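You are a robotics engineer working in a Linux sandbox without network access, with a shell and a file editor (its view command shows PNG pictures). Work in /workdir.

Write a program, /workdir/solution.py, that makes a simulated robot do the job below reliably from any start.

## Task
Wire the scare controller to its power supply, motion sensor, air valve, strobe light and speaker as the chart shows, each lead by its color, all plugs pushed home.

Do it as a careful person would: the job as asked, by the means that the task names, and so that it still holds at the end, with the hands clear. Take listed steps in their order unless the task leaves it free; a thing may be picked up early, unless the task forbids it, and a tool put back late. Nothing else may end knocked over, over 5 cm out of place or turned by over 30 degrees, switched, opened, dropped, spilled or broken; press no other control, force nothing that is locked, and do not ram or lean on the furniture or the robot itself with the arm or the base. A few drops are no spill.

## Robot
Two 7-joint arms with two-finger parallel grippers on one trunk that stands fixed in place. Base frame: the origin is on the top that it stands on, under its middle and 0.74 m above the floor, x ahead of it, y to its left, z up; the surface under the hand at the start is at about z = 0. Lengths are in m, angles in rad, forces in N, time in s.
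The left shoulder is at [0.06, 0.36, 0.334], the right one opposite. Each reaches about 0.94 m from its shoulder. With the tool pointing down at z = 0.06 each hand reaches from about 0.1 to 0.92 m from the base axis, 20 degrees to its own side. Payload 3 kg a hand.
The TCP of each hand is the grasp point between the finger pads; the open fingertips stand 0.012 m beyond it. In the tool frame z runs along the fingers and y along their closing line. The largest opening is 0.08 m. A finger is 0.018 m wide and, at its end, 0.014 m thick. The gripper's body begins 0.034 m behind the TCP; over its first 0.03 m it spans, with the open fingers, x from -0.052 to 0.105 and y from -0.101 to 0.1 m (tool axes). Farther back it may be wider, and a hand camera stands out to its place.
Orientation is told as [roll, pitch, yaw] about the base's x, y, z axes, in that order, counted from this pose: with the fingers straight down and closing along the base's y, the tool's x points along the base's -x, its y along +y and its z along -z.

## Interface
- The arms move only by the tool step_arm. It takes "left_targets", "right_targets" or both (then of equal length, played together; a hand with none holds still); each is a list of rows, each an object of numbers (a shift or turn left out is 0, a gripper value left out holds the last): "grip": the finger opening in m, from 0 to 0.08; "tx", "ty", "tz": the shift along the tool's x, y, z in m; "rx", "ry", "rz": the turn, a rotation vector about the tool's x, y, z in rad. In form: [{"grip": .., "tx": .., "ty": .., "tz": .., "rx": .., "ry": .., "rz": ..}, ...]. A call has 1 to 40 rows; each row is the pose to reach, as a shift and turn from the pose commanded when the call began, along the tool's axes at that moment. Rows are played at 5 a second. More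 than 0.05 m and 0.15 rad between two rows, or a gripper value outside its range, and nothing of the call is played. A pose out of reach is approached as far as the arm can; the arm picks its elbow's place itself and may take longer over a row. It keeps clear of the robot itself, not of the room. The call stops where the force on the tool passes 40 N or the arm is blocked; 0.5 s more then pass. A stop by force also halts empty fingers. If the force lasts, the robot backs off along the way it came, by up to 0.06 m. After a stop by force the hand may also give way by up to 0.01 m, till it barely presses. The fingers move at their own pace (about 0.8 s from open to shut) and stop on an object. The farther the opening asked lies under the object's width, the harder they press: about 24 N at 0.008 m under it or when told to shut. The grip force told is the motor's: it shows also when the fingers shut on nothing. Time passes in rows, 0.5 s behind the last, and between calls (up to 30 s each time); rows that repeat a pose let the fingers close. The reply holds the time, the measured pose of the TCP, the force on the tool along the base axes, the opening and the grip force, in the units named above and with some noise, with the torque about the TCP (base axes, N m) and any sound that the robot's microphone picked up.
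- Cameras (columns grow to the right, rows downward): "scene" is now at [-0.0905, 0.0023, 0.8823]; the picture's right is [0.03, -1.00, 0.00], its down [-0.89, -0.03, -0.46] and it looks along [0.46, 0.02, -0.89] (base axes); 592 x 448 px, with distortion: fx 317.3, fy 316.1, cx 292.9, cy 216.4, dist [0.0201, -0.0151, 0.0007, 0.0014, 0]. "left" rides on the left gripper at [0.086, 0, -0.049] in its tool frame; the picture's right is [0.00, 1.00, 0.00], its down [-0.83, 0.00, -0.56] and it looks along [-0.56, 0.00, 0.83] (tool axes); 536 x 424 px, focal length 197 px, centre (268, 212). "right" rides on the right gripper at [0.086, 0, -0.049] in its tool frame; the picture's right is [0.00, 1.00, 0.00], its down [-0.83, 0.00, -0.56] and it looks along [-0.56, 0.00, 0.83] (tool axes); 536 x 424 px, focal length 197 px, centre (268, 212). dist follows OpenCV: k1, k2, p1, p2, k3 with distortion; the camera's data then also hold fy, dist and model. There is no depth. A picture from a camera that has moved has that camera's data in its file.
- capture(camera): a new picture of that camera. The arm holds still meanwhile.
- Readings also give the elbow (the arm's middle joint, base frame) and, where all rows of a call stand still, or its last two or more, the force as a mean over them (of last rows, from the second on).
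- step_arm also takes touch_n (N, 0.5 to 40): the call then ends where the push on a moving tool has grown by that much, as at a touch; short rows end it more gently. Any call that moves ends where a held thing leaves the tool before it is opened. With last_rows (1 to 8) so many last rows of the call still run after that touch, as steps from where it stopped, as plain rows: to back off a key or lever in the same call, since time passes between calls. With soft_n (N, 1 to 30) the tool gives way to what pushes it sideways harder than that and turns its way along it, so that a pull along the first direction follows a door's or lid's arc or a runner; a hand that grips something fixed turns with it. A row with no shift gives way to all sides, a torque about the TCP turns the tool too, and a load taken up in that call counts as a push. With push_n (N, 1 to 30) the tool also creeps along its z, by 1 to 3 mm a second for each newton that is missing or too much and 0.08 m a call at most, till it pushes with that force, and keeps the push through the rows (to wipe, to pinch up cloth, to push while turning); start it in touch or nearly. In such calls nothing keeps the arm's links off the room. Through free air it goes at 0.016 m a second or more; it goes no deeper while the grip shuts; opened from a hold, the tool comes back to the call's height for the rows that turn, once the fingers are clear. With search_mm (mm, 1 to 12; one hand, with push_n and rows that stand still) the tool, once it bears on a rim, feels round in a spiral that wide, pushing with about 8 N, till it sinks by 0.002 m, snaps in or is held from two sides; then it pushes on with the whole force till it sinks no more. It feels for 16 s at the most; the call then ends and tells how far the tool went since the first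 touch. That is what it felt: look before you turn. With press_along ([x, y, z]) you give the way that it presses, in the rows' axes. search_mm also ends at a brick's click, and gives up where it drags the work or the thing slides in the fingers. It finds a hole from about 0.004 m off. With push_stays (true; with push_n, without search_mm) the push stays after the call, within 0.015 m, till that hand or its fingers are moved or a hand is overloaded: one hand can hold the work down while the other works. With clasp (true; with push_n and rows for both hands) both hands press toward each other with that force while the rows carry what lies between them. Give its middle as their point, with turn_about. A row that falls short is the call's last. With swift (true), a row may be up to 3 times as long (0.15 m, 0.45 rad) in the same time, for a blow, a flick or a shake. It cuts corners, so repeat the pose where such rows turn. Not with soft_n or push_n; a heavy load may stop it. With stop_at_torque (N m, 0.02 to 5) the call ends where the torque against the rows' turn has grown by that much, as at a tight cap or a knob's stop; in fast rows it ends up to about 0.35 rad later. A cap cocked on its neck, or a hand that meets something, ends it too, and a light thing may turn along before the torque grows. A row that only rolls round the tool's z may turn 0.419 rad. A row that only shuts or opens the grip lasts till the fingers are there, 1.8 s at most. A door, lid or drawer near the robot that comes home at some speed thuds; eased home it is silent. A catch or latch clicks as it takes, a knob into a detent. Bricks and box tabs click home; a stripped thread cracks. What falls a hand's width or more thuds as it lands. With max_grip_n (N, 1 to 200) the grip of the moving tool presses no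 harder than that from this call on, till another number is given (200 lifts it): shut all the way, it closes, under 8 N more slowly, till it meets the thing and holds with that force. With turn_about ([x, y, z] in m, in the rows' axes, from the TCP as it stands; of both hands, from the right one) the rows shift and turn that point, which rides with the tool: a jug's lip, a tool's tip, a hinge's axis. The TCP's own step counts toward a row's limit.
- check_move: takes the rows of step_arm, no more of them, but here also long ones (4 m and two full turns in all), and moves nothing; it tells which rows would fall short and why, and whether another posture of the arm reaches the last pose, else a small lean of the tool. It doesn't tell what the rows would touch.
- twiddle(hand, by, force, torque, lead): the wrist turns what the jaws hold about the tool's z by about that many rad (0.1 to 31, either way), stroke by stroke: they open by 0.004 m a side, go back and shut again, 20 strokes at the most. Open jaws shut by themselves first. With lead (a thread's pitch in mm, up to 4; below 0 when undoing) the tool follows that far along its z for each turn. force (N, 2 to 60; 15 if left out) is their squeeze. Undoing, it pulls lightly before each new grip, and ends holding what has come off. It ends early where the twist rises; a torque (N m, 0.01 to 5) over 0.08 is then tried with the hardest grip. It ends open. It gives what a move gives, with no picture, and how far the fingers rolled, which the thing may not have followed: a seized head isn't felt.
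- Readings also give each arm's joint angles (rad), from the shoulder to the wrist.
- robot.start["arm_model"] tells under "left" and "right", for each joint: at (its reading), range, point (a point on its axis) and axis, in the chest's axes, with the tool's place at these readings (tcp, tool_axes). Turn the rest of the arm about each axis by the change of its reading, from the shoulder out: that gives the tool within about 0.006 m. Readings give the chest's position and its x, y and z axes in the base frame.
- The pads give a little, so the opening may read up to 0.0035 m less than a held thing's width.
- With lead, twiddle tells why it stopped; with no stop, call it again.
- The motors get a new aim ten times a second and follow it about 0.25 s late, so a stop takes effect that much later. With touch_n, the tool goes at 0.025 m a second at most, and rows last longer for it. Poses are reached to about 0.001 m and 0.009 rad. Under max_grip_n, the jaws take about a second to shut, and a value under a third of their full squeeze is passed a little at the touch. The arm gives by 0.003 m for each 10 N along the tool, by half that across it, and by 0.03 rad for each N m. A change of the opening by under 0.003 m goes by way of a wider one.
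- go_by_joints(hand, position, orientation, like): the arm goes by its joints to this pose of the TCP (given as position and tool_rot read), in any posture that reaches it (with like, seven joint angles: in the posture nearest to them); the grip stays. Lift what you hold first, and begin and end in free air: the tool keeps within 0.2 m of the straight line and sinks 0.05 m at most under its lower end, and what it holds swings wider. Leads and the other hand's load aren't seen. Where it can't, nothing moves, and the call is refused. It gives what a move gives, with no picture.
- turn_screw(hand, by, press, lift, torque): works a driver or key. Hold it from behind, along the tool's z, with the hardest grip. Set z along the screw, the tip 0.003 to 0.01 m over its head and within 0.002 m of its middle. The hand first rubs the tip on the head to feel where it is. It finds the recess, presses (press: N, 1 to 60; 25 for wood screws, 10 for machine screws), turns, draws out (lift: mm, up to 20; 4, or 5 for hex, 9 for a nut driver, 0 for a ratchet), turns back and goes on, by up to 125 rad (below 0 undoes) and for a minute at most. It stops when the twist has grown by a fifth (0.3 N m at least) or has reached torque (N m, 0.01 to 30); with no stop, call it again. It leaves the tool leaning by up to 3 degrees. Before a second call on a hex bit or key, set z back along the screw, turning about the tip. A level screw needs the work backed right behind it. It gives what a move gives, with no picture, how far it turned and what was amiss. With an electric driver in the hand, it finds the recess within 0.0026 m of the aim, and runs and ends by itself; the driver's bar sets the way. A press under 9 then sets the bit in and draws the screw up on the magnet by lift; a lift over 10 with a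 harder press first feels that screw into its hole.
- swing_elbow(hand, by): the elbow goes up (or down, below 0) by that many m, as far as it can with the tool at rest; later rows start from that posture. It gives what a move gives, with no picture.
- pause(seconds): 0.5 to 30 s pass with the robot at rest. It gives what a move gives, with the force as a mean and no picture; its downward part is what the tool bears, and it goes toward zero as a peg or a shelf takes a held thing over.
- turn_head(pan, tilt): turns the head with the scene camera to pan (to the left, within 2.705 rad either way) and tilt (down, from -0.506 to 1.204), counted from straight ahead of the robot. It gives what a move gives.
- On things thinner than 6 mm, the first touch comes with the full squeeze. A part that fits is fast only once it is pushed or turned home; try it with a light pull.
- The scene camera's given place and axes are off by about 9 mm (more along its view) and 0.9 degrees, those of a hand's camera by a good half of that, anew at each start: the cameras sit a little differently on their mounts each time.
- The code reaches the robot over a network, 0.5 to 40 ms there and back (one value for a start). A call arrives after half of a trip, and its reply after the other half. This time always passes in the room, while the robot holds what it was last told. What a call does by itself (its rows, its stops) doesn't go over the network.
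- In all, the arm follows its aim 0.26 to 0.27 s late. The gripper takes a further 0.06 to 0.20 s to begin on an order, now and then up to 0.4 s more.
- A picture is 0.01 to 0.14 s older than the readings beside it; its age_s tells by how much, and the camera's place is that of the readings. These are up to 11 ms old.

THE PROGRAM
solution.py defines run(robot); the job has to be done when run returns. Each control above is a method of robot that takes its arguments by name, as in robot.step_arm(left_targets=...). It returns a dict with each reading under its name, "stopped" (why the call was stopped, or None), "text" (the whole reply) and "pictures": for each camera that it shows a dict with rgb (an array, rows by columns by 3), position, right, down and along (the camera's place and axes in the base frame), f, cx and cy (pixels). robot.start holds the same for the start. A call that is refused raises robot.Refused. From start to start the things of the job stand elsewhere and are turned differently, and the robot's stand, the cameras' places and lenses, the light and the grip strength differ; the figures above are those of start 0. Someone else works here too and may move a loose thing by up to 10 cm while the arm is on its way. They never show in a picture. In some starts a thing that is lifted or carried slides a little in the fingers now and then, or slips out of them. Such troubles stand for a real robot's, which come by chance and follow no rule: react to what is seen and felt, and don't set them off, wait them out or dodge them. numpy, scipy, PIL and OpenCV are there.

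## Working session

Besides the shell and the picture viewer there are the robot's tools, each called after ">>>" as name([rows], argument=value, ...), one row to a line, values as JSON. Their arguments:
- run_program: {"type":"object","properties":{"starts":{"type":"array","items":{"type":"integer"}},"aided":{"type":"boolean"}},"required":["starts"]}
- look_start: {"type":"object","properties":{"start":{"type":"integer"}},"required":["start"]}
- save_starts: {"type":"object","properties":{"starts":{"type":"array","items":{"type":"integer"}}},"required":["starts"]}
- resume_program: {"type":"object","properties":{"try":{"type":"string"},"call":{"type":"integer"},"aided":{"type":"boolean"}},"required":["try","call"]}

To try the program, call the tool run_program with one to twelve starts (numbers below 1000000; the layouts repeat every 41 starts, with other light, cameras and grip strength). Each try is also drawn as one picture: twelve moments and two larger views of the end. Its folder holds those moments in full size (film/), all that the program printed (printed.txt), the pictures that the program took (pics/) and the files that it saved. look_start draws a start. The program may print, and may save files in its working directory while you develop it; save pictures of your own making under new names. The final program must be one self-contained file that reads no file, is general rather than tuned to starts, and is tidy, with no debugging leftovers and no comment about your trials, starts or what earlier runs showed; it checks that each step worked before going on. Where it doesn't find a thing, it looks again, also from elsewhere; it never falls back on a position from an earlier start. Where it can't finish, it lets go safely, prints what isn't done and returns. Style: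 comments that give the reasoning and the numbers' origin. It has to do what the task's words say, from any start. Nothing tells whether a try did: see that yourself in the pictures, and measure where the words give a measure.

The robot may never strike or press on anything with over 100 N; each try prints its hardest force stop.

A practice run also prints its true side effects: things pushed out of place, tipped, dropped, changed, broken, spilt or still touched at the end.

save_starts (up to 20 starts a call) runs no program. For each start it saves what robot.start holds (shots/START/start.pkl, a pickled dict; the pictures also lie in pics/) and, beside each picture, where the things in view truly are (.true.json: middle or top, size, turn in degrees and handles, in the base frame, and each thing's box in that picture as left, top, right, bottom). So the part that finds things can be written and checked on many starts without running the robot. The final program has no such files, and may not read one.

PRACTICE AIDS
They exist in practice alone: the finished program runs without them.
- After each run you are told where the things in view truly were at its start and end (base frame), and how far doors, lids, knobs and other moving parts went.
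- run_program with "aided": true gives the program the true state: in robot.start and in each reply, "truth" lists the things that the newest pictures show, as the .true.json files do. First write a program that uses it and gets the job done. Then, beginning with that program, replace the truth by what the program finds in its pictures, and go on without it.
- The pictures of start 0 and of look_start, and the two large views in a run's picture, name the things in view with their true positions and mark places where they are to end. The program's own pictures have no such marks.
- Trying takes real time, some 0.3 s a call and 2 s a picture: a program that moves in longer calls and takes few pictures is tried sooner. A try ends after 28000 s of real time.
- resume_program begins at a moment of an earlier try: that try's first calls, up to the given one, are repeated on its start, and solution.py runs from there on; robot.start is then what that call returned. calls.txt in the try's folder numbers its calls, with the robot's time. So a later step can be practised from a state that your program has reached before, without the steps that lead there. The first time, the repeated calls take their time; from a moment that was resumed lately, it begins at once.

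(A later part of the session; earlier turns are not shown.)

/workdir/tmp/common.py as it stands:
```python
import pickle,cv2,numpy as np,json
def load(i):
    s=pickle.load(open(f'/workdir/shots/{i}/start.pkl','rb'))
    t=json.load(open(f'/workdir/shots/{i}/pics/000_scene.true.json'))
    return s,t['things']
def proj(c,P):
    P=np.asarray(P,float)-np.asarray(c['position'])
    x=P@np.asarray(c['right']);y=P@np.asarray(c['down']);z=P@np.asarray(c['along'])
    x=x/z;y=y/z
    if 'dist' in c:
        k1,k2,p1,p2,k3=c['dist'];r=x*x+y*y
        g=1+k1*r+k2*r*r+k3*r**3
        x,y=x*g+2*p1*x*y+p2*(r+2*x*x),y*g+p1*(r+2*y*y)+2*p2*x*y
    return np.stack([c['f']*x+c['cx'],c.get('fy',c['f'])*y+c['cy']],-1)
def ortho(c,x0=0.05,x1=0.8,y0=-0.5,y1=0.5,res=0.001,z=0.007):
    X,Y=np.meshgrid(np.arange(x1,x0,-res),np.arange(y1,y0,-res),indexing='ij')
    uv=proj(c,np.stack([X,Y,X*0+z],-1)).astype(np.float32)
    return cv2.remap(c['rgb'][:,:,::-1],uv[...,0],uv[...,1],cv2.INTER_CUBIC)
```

View /workdir/tmp/m0.png

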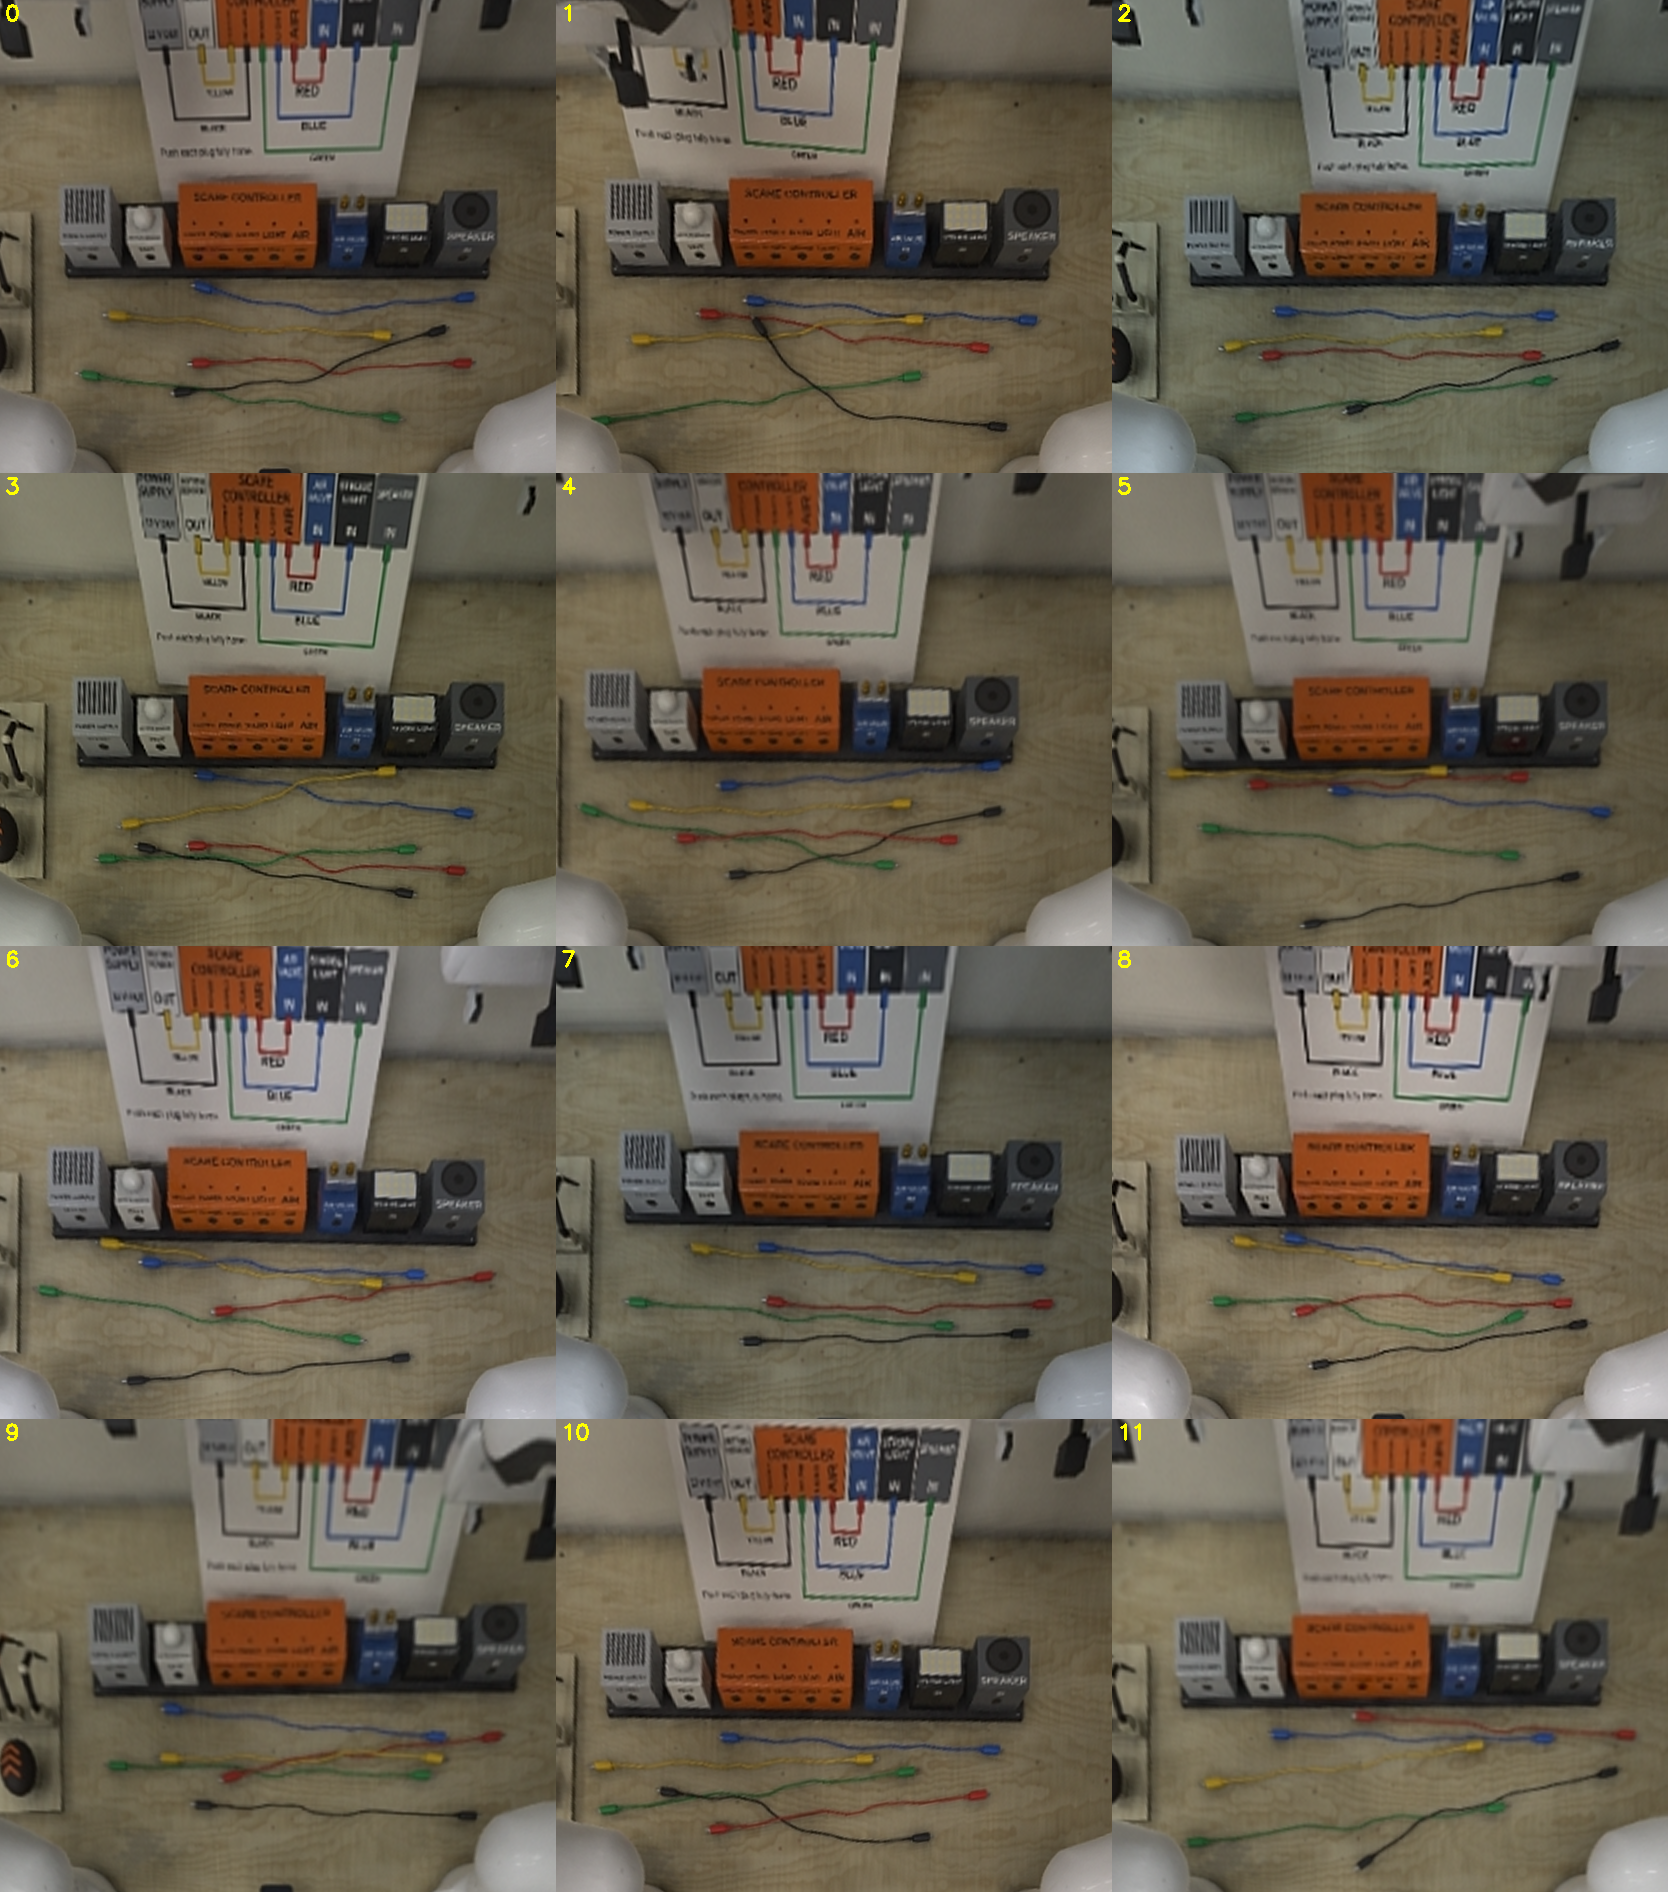

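View /workdir/tmp/m1.png

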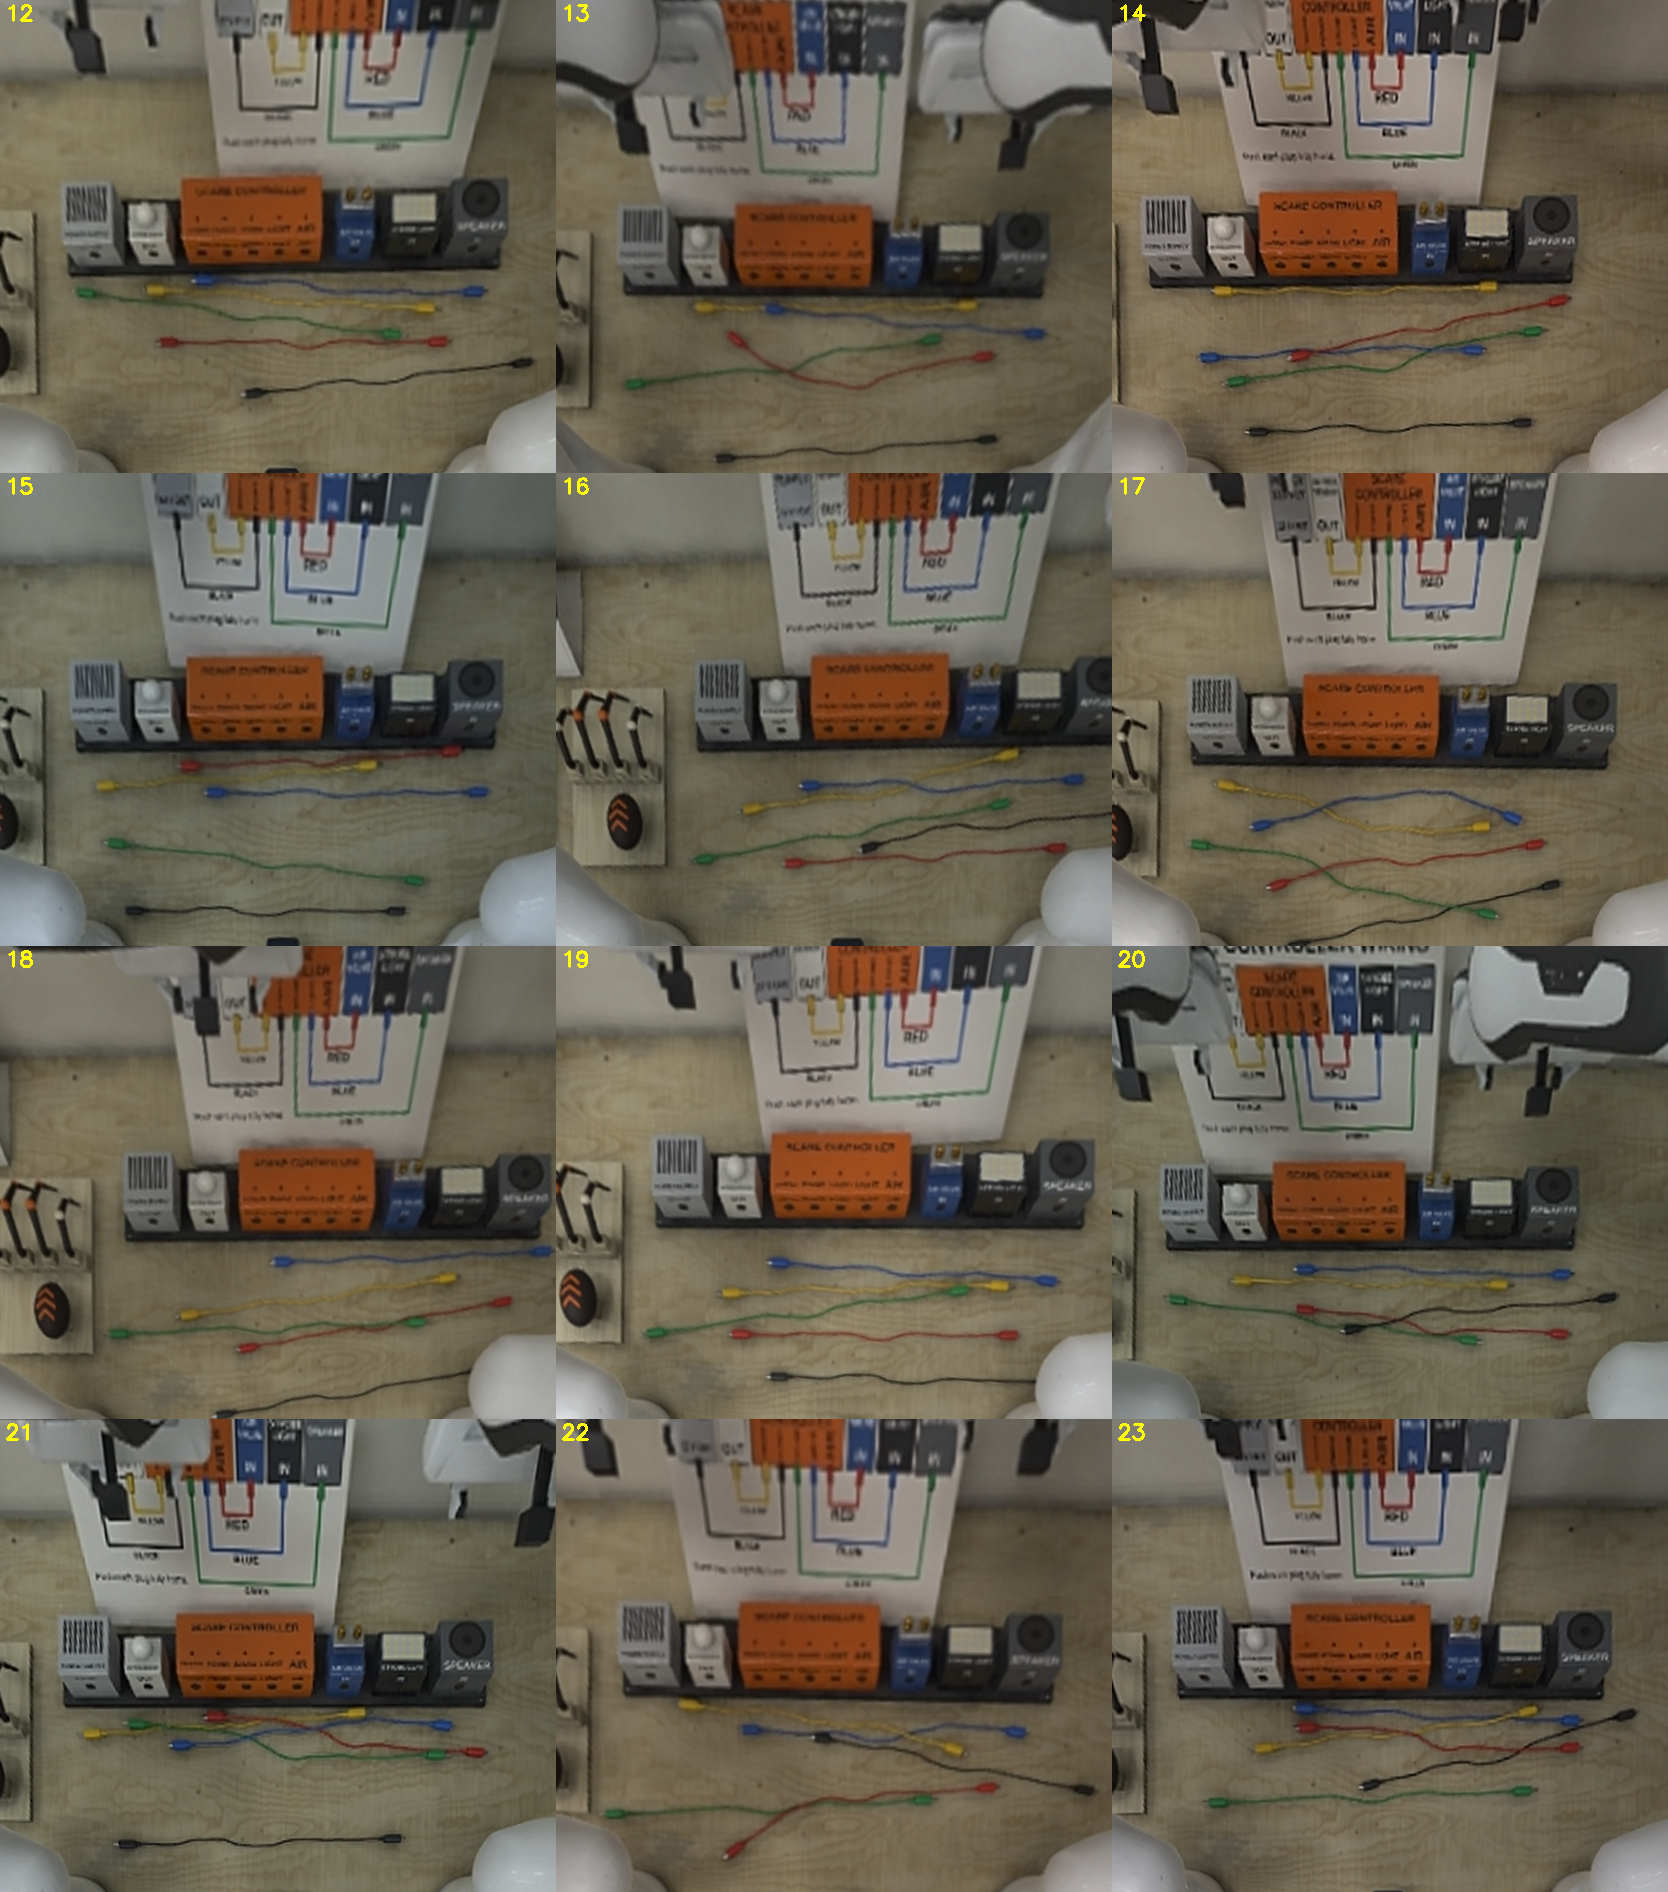

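View /workdir/tmp/m2.png

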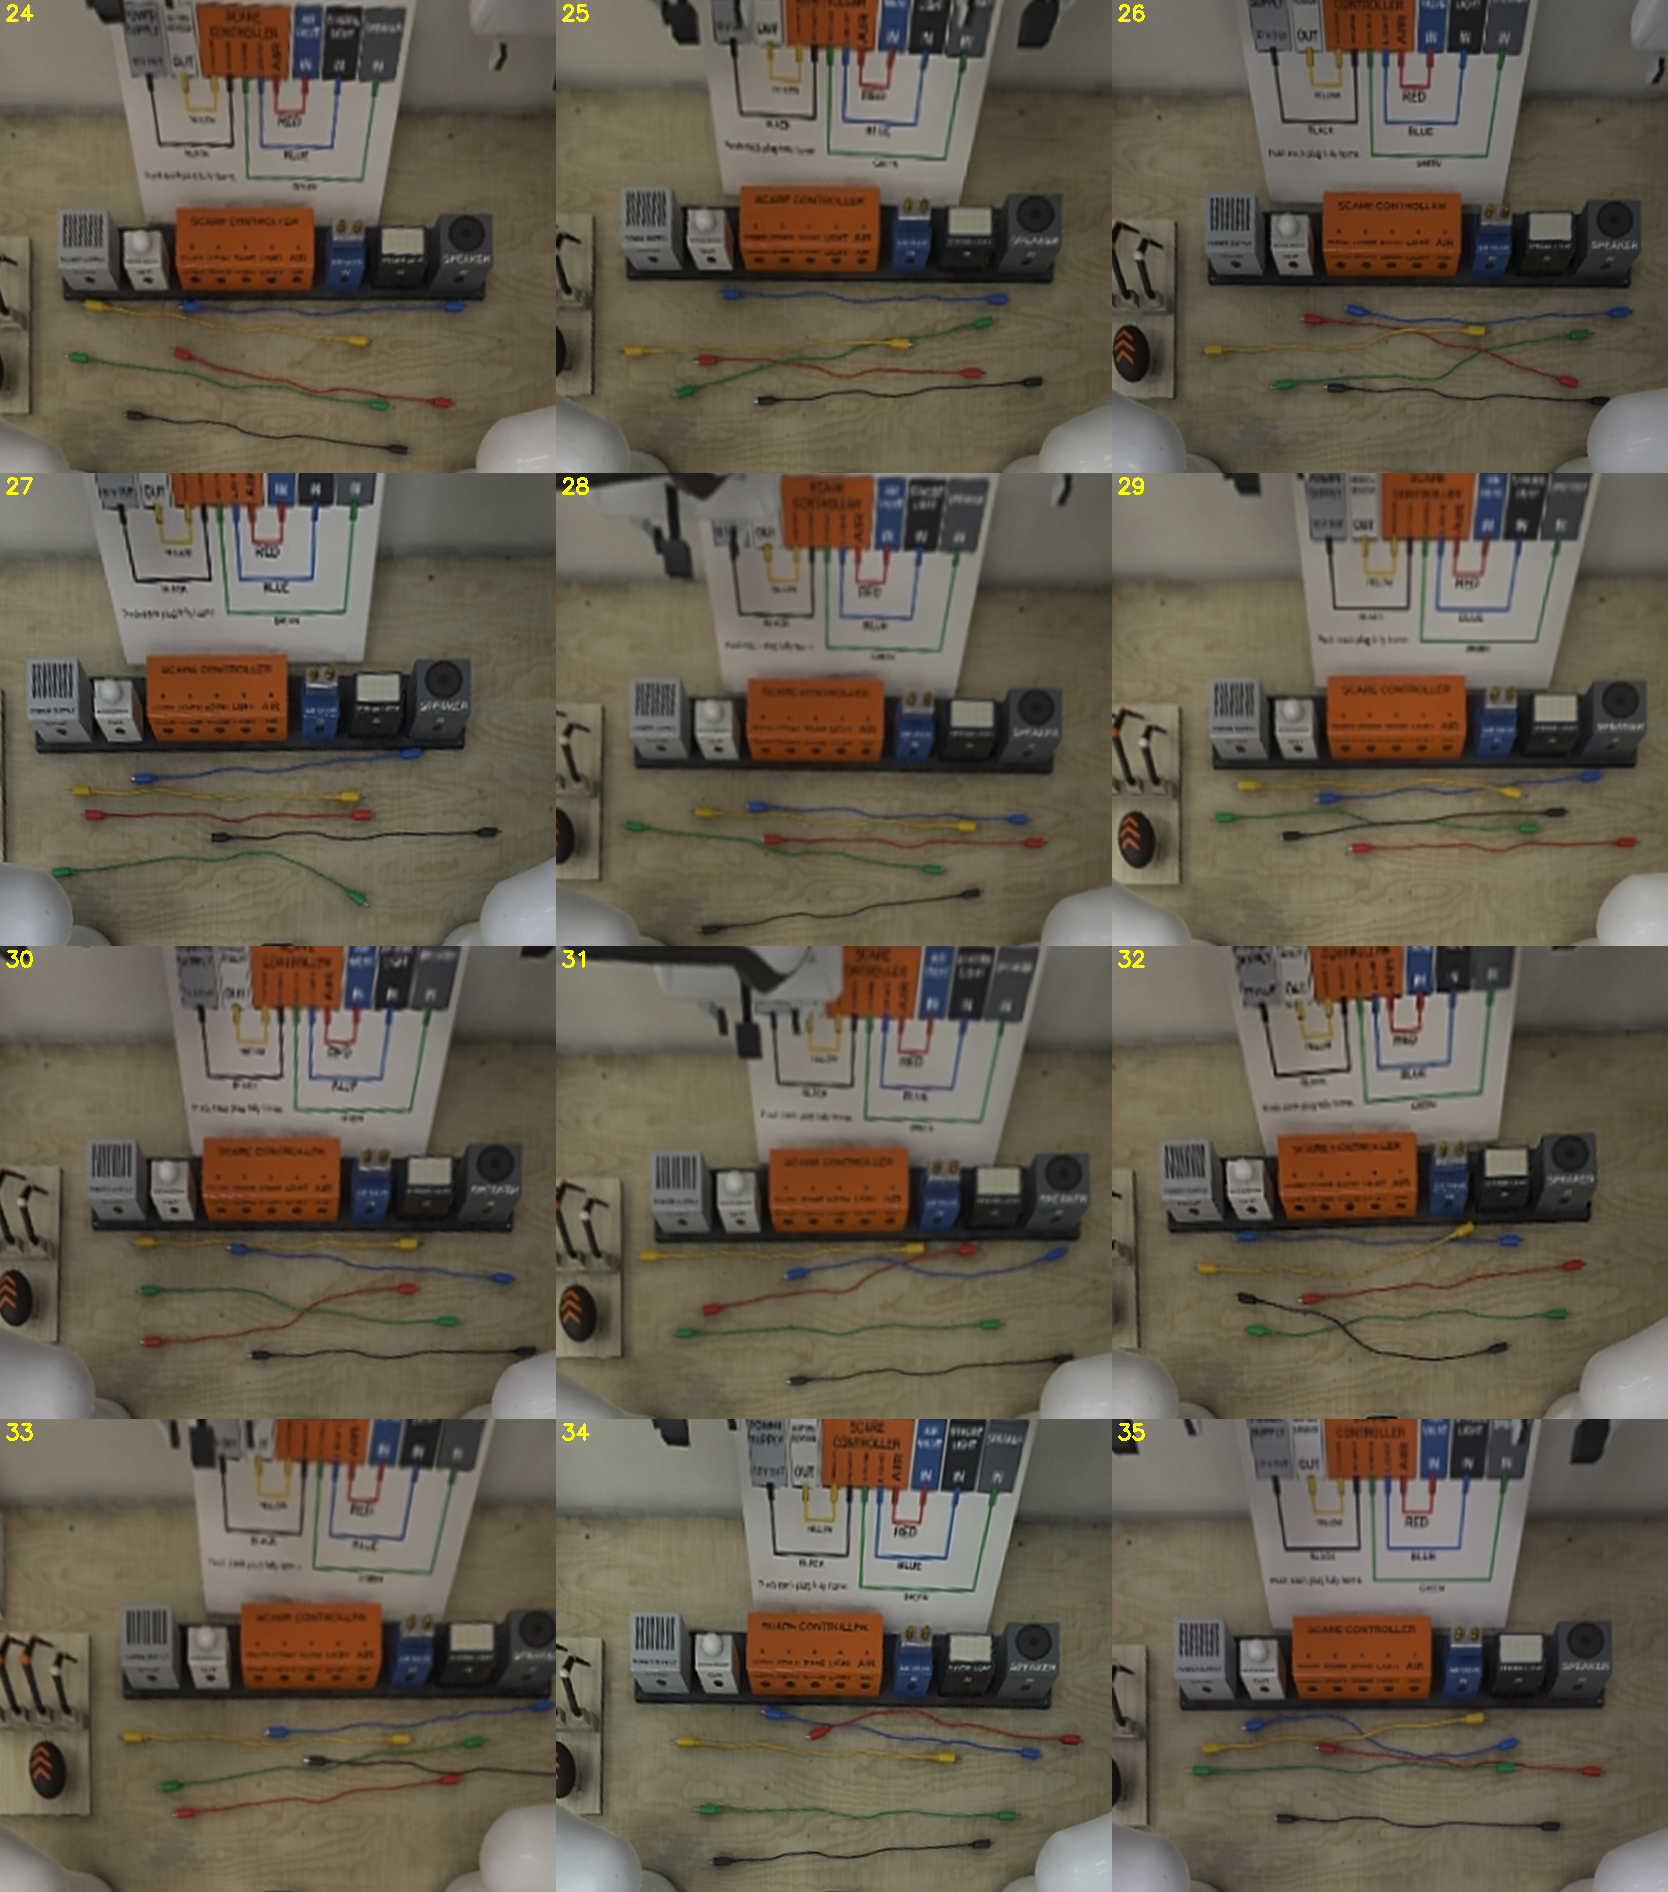

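```bash
cd /workdir/tmp; python3 -c "
from common import *
P=[]
for i in range(40):
    s,t=load(i)
    pl=[x for x in t if 'plug' in x['name']]
    ch=[x for x in t if 'chart' in x['name']]
    print(i,len(pl),set(x['name'] for x in t if 'plug' not in x['name'] and 'lead' not in x['name']),ch[0]['centre'],ch[0]['yaw'], 'z',max(x['centre'][2] for x in pl),'tilt',min(x['tilt'] for x in pl), 'x',min(x['centre'][0] for x in pl),max(x['centre'][0] for x in pl),'y',min(x['centre'][1] for x in pl),max(x['centre'][1] for x in pl), np.round(s['left_position'],2),np.round(s['right_position'],2))
    P+=[x['centre']+[x['yaw']] for x in pl]
P=np.array(P); print(np.percentile((P[:,3]+90)%180-90,[0,1,5,50,95,99,100]))
"
cat > /workdir/solution.py <<'E'
import numpy as np, time, pickle
from scipy.spatial.transform import Rotation as Rot
R0=np.diag([-1.,1,-1])
def ori(roll=0,pitch=0,yaw=0): return Rot.from_euler('xyz',[roll,pitch,yaw]).as_matrix()@R0
class B:
    def __init__(s,robot): s.r=robot; s.last=robot.start; s.n=0; s.shots=[]
    def pose(s,h): return np.array(s.last[h+'_position']), ori(*s.last[h+'_tool_rot'])
    def move(s,h,p,R=None,grip=None,step=0.04,**kw):
        p0,Ra=s.pose(h)
        if R is None: R=Ra
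        d=Ra.T@(np.array(p)-p0); w=Rot.from_matrix(Ra.T@R).as_rotvec()
        n=int(max(1,np.ceil(np.linalg.norm(d)/step),np.ceil(np.linalg.norm(w)/0.13)))
        rows=[]
        for i in range(1,n+1):
            r=dict(zip(['tx','ty','tz','rx','ry','rz'],map(float,np.r_[d,w]*i/n)))
            if grip is not None: r['grip']=grip
            rows.append(r)
        t=time.time()
        s.last=s.r.step_arm(**{h+'_targets':rows},**kw)
        print('move',h,np.round(p,4),'->',s.last[h+'_position'],s.last[h+'_tool_rot'],s.last['stopped'],s.last[h+'_ft_force'],s.last[h+'_joint angles'],'t',s.last['clock'],round(time.time()-t,2),list(s.last['pictures']))
        return s.last
    def cap(s,c):
        t=time.time()
        r=s.r.capture(camera=c); s.shots.append((c,dict(r['pictures'][c]),{k:v for k,v in r.items() if k!='pictures'})); print('cap',len(s.shots)-1,c,round(time.time()-t,2)); return r['pictures'][c]
def run(robot):
    b=B(robot)
    print([a for a in dir(robot) if not a.startswith('_')])
    r=b.move('left',[0.40,0.25,0.2],ori())
    print(r['text'])
    b.move('right',[0.40,-0.25,0.2],ori())
    b.cap('scene')
    for y in (0.28,0.18,0.08,-0.02):
        b.move('left',[0.42,y,0.08],ori(0,-0.35,0)); b.cap('left')
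    b.move('left',[0.40,0.04,0.06],ori(0,-0.5,0)); b.cap('left')
    b.move('left',[0.43,0.04,0.05],ori(0,-0.35,0)); b.cap('left')
    b.move('left',[0.368,0.283,0.08],ori(0,0,0)); b.cap('left')
    b.move('left',[0.41,0.283,0.025],ori(0,0,0)); b.cap('left')
    b.move('left',[0.368,0.283,0.04],ori(0,0,np.pi/2)); b.cap('left');b.cap('scene')
    b.move('left',[0.368,0.283,0.2],ori(0,0,0))
    for y in (-0.3,-0.2,-0.1):
        b.move('right',[0.42,y,0.08],ori(0,-0.35,0)); b.cap('right')
    b.move('right',[0.385,-0.343,0.025],ori(0,0,0)); b.cap('right')
    b.move('right',[0.385,-0.343,0.15],ori(0,0,0))
    pickle.dump(b.shots,open('shots_a.pkl','wb'))
E
```

```text
0 10 {'wiring chart'} [0.675, -0.006, 0.133] -89.0 z 0.007 tilt 90 x 0.186 0.419 y -0.343 0.333 [0.57 0.28 0.3 ] [ 0.62 -0.24  0.28]
1 10 {'wiring chart'} [0.677, 0.109, 0.133] -94.0 z 0.007 tilt 90 x 0.18 0.395 y -0.348 0.397 [0.52 0.21 0.28] [ 0.56 -0.25  0.34]
2 10 {'wiring chart'} [0.667, -0.064, 0.133] -89.0 z 0.007 tilt 90 x 0.197 0.39 y -0.389 0.297 [0.56 0.28 0.33] [ 0.61 -0.3   0.32]
3 10 {'wiring chart'} [0.678, 0.016, 0.133] -92.0 z 0.008 tilt 89 x 0.209 0.43 y -0.328 0.32 [0.64 0.19 0.38] [ 0.59 -0.34  0.31]
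4 10 {'wiring chart'} [0.68, 0.055, 0.133] -91.0 z 0.008 tilt 89 x 0.231 0.43 y -0.299 0.431 [0.62 0.3  0.31] [ 0.61 -0.21  0.31]
5 10 {'wiring chart'} [0.685, 0.033, 0.133] -91.0 z 0.007 tilt 90 x 0.154 0.431 y -0.386 0.387 [0.65 0.19 0.34] [ 0.56 -0.21  0.28]
6 10 {'wiring chart'} [0.673, 0.031, 0.133] -91.0 z 0.007 tilt 90 x 0.184 0.428 y -0.398 0.385 [0.66 0.2  0.33] [ 0.51 -0.28  0.34]Traceback (most recent call last):
  File "<string>", line 8, in <module>
    print(i,len(pl),set(x['name'] for x in t if 'plug' not in x['name'] and 'lead' not in x['name']),ch[0]['centre'],ch[0]['yaw'], 'z',max(x['centre'][2] for x in pl),'tilt',min(x['tilt'] for x in pl), 'x',min(x['centre'][0] for x in pl),max(x['centre'][0] for x in pl),'y',min(x['centre'][1] for x in pl),max(x['centre'][1] for x in pl), np.round(s['left_position'],2),np.round(s['right_position'],2))
                                                                                                     ~~^^^
IndexError: list index out of range
```

>>> run_program(starts=[0], aided=true)

```text
start 0: the program ran to its end; ended at 27 s after 32 calls; force stops 2, the hardest at 40 N; side effects: none; picture: runs/004_start0/film.png
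truly, at the start (base frame, m): yellow lead middle [0.351, 0.044, 0.003]; yellow plug middle [0.368, 0.283, 0.007], turned 176.0 degrees; yellow plug middle [0.334, -0.195, 0.007], turned -3.0 degrees; black lead middle [0.275, -0.066, 0.004]; black plug middle [0.232, 0.166, 0.007], turned -173.0 degrees; black plug middle [0.342, -0.293, 0.007], turned 15.0 degrees; green lead middle [0.225, 0.061, 0.003]; green plug middle [0.262, 0.333, 0.007], turned -8.0 degrees; green plug middle [0.186, -0.211, 0.007], turned 172.0 degrees; blue lead middle [0.393, -0.106, 0.003]; blue plug middle [0.419, 0.128, 0.007], turned -15.0 degrees; blue plug middle [0.402, -0.343, 0.007], turned 6.0 degrees; red lead middle [0.284, -0.103, 0.003]; red plug middle [0.284, 0.133, 0.007], turned 2.0 degrees; red plug middle [0.285, -0.339, 0.007], turned 0.0 degrees; wiring chart middle [0.675, -0.006, 0.133], turned -89.0 degrees
truly, at the end (base frame, m): yellow lead middle [0.351, 0.044, 0.003]; yellow plug middle [0.368, 0.283, 0.007], turned 176.0 degrees; yellow plug middle [0.334, -0.195, 0.007], turned -3.0 degrees; black lead middle [0.275, -0.066, 0.004]; black plug middle [0.232, 0.166, 0.007], turned -173.0 degrees; black plug middle [0.342, -0.293, 0.007], turned 15.0 degrees; green lead middle [0.225, 0.061, 0.003]; blue lead middle [0.393, -0.106, 0.003]; blue plug middle [0.419, 0.128, 0.007], turned -15.0 degrees; blue plug middle [0.402, -0.343, 0.007], turned 6.0 degrees; red lead middle [0.284, -0.103, 0.003]; red plug middle [0.284, 0.133, 0.007], turned 2.0 degrees; red plug middle [0.285, -0.339, 0.007], turned 0.0 degrees; short spider leg middle [0.443, 0.457, 0.055], turned 0.0 degrees; long spider leg middle [0.457, 0.541, 0.061], turned 0.0 degrees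; parts stand middle [0.391, 0.52, 0.024], turned -90.0 degrees
.0206, 0.0779] [-0.002, -0.347, -0.005] None [-0.8, 0.5, -0.2] [-1.054, -0.888, 2.094, 2.325, 1.241, 0.428, 0.105] t 9.9 1.21 []
cap 4 left 0.89
move left [0.4  0.04 0.06] -> [0.4002, 0.039, 0.0605] [-0.007, -0.503, -0.004] None [0.5, -0.2, 1.0] [-1.08, -0.841, 2.25, 2.435, 1.663, 0.126, -0.258] t 10.9 0.91 []
cap 5 left 0.81
move left [0.43 0.04 0.05] -> [0.4299, 0.0408, 0.0506] [0.005, -0.342, 0.0] None [0.7, 0.1, 0.0] [-1.189, -0.845, 2.203, 2.389, 1.428, 0.325, -0.147] t 11.9 1.05 []
cap 6 left 0.8
move left [0.368 0.283 0.08 ] -> [0.3685, 0.2812, 0.0823] [-0.01, -0.004, 0.0] None [0.6, -0.1, 1.1] [-1.164, -0.445, 1.716, 2.866, 1.18, 0.485, -0.565] t 13.8 1.8 []
cap 7 left 1.4
move left [0.41  0.283 0.025] -> [0.4052, 0.2855, 0.0291] [0.007, -0.003, -0.001] stopped in row 2 (left hand): the force on the tool passed its limit at 40 N (the readings are from after the stop); the commanded pose is now the measured one [-0.8, 0.0, 0.0] [-1.588, -0.661, 2.126, 2.677, 1.443, 0.546, -0.775] t 15.1 1.34 []
cap 8 left 0.8
move left [0.368 0.283 0.04 ] -> [0.3826, 0.2774, 0.0322] [0.007, -0.029, 0.599] stopped in row 8 (left hand): the force on the tool passed its limit at 40 N (the readings are from after the stop); the commanded pose is now the measured one [0.7, 0.4, 0.8] [-1.468, -0.653, 2.096, 2.735, 1.499, 0.524, -0.157] t 17.0 1.59 []
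cap 9 left 0.88
cap 10 scene 0.92
move left [0.368 0.283 0.2  ] -> [0.3709, 0.2831, 0.1977] [-0.007, 0.007, 0.012] None [-1.4, -0.5, -0.6] [-0.654, -0.791, 1.038, 2.878, 0.86, 0.955, -0.365] t 18.6 1.49 []
move right [ 0.42 -0.3   0.08] -> [0.4206, -0.2992, 0.0806] [0.0, -0.351, -0.002] None [-0.6, 0.2, -0.1] [-1.307, -0.693, 1.906, 2.761, 1.963, 0.438, -1.161] t 21.7 3.24 []
cap 11 right 0.92
move right [ 0.42 -0.2   0.08] -> [0.4218, -0.2, 0.0798] [-0.002, -0.347, 0.003] None [0.3, 0.0, 0.4] [-1.222, -0.642, 2.046, 2.662, 1.801, 0.281, -0.803] t 22.8 1.4 []
cap 12 right 1.29
move right [ 0.42 -0.1   0.08] -> [0.4181, -0.1002, 0.0792] [-0.002, -0.349, 0.003] None [-0.6, 0.6, 0.5] [-1.145, -0.682, 2.128, 2.555, 1.484, 0.248, -0.318] t 24.0 1.23 []
cap 13 right 0.88
move right [ 0.385 -0.343  0.025] -> [0.384, -0.3449, 0.0229] [0.009, -0.005, 0.0] None [0.7, 0.7, 0.5] [-1.653, -0.719, 2.084, 2.738, 1.59, 0.614, -1.026] t 26.0 1.85 []
cap 14 right 0.88
move right [ 0.385 -0.343  0.15 ] -> [0.3834, -0.3416, 0.1519] [-0.003, -0.002, -0.002] None [-0.1, 0.0, 0.4] [-1.002, -0.747, 1.293, 2.876, 1.051, 0.848, -0.656] t 27.4 1.24 []
```

```bash
cd /workdir/runs/004_start0; ls . pics film; head -c 3000 printed.txt; python3 -c "
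import pickle,cv2,numpy as np
S=pickle.load(open('shots_a.pkl','rb'))
ims=[cv2.resize(s[1]['rgb'][:,:,::-1],(536,424)) for s in S]
sel=[1,2,3,4,5,6,7,8,9,11,12,14]
cv2.imwrite('/workdir/tmp/a.png',np.vstack([np.hstack([ims[i] for i in sel[r*3:r*3+3]]) for r in range(4)]))
"
```

```text
.:
calls.txt
film
film.png
pics
printed.txt
shots_a.pkl
solution.py

film:
00_0s.png
01_3s.png
02_3s.png
03_9s.png
04_9s.png
05_14s.png
06_14s.png
07_17s.png
08_17s.png
09_23s.png
10_23s.png
11_27s.png

pics:
000_left.json
000_left.png
000_right.json
000_right.png
000_scene.json
000_scene.png
003_scene.json
003_scene.png
005_left.json
005_left.png
007_left.json
007_left.png
010_left.json
010_left.png
012_left.json
012_left.png
014_left.json
014_left.png
016_left.json
016_left.png
019_left.json
019_left.png
021_left.json
021_left.png
023_left.json
023_left.png
024_scene.json
024_scene.png
027_right.json
027_right.png
030_right.json
030_right.png
032_right.json
032_right.png
034_right.json
034_right.png
['Refused', 'start']
move left [0.4  0.25 0.2 ] -> [0.4003, 0.2492, 0.1992] [0.0, -0.004, 0.0] None [1.2, 0.4, -0.4] [0.173, -0.354, 0.159, 2.833, 0.087, 0.658, 0.253] t 1.6 1.51 []
clock: 1.6
left_position: [0.4003, 0.2492, 0.1992]
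left_tool_rot: [0.0, -0.004, 0.0]
left_ft_force: [1.2, 0.4, -0.4]
left_torque: [0.02, -0.04, -0.07]
left_gripper_width: 0.0799
left_grasp_force: 0.0
left_joint angles: [0.173, -0.354, 0.159, 2.833, 0.087, 0.658, 0.253]
left_elbow: [0.0272, 0.3522, 0.6584]
right_position: [0.6235, -0.2447, 0.2769]
right_tool_rot: [0.0, 0.0, 0.0]
right_ft_force: [0.4, 0.4, -0.1]
right_torque: [0.0, 0.04, 0.01]
right_gripper_width: 0.0802
right_grasp_force: 0.0
right_joint angles: [0.098, 0.138, 0.106, 2.042, -0.017, 0.962, 0.213]
right_elbow: [0.1797, -0.3396, 0.6366]
left joints allow a turn about the tool's z of: [4.712, -2.443]
chest position: [-0.0001, -0.0001, 0.334]
chest axes: [[1.0, 0.0001, 0.0], [-0.0001, 1.0, 0.0], [0.0, 0.0, 1.0]]
head pan, tilt: [0.033, 1.093]
move right [ 0.4  -0.25  0.2 ] -> [0.4001, -0.2489, 0.1991] [0.0, -0.003, -0.002] None [-0.3, -0.1, -0.6] [0.173, -0.354, 0.159, 2.833, 0.089, 0.658, 0.253] t 3.3 1.61 []
cap 0 scene 1.15
move left [0.42 0.28 0.08] -> [0.421, 0.2828, 0.0794] [-0.002, -0.354, -0.004] None [0.6, 0.3, -0.1] [-1.271, -0.714, 1.92, 2.751, 1.965, 0.44, -1.11] t 6.4 2.72 []
cap 1 left 1.43
move left [0.42 0.18 0.08] -> [0.42, 0.1778, 0.0796] [0.003, -0.35, 0.004] None [-0.1, -0.3, 0.0] [-1.182, -0.663, 2.058, 2.644, 1.738, 0.279, -0.679] t 7.6 1.02 []
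cap 2 left 0.85
move left [0.42 0.08 0.08] -> [0.4187, 0.0814, 0.0829] [0.005, -0.35, 0.004] None [-0.5, -0.3, -0.4] [-1.087, -0.733, 2.087, 2.532, 1.422, 0.302, -0.211] t 8.8 1.04 []
cap 3 left 1.19
move left [ 0.42 -0.02  0.08] -> [0.4196, -0.0206, 0.0779] [-0.002, -0.347, -0.005] None [-0.8, 0.5, -0.2] [-1.054, -0.888, 2.094, 2.325, 1.241, 0.428, 0.105] t 9.9 1.21 []
cap 4 left 0.89
move left [0.4  0.04 0.06] -> [0.4002, 0.039, 0.0605] [-0.007, -0.503, -0.004] None [0.5, -0.2, 1.0] [-1.08, -0.841, 2.25, 2.435, 1.663, 0.126, -0.258] t 10.9 0.91 []
cap 5 left 0.81
move left [0.43 0.04 0.05] -> [0.4299, 0.0408, 0.0506] [0.005, -0.342, 0.0] None [0.7, 0.1, 0.0] [-1.189, -0.845, 2.203, 2.389, 1.428, 0.325, -0.147] t 11.9 1.05 []
cap 6 left 0.8
move left [0.368 0.283 0.08 ] -> [0.3685, 0.2812, 0.0823] [-0.01, -0.004, 0.0] None [0.6, -0.1, 1.1] [-1.164, -0.445, 1.716, 2.866, 1.18, 0.485, -0.565] t 13.8 1.8 []
cap 7 left 1.4
move left [0.41  0.283 0.025] -> [0.4052, 0.2855, 0.0291] [0.007, -0.003, -0.001] stopped in row 2 (left hand): the force on the tool passed its limit at 40 N (the readings are from after the stop); the commanded pose is now the measured one [-0.8, 0.0, 0.0] [-1.588, -0.661, 2.126, 2.677, 1.443, 0.546, -0.775] t 15.1 1.34 []
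cap 8 left 0.8
move left [0.368 0.283 0.04 ] -> [0.3826, 0.2774, 0.0322] [0.007, -0.029, 0.599] stopped in row 8 (left hand): the force on the tool passed its limit at 40 N (the readings are from after the st
```

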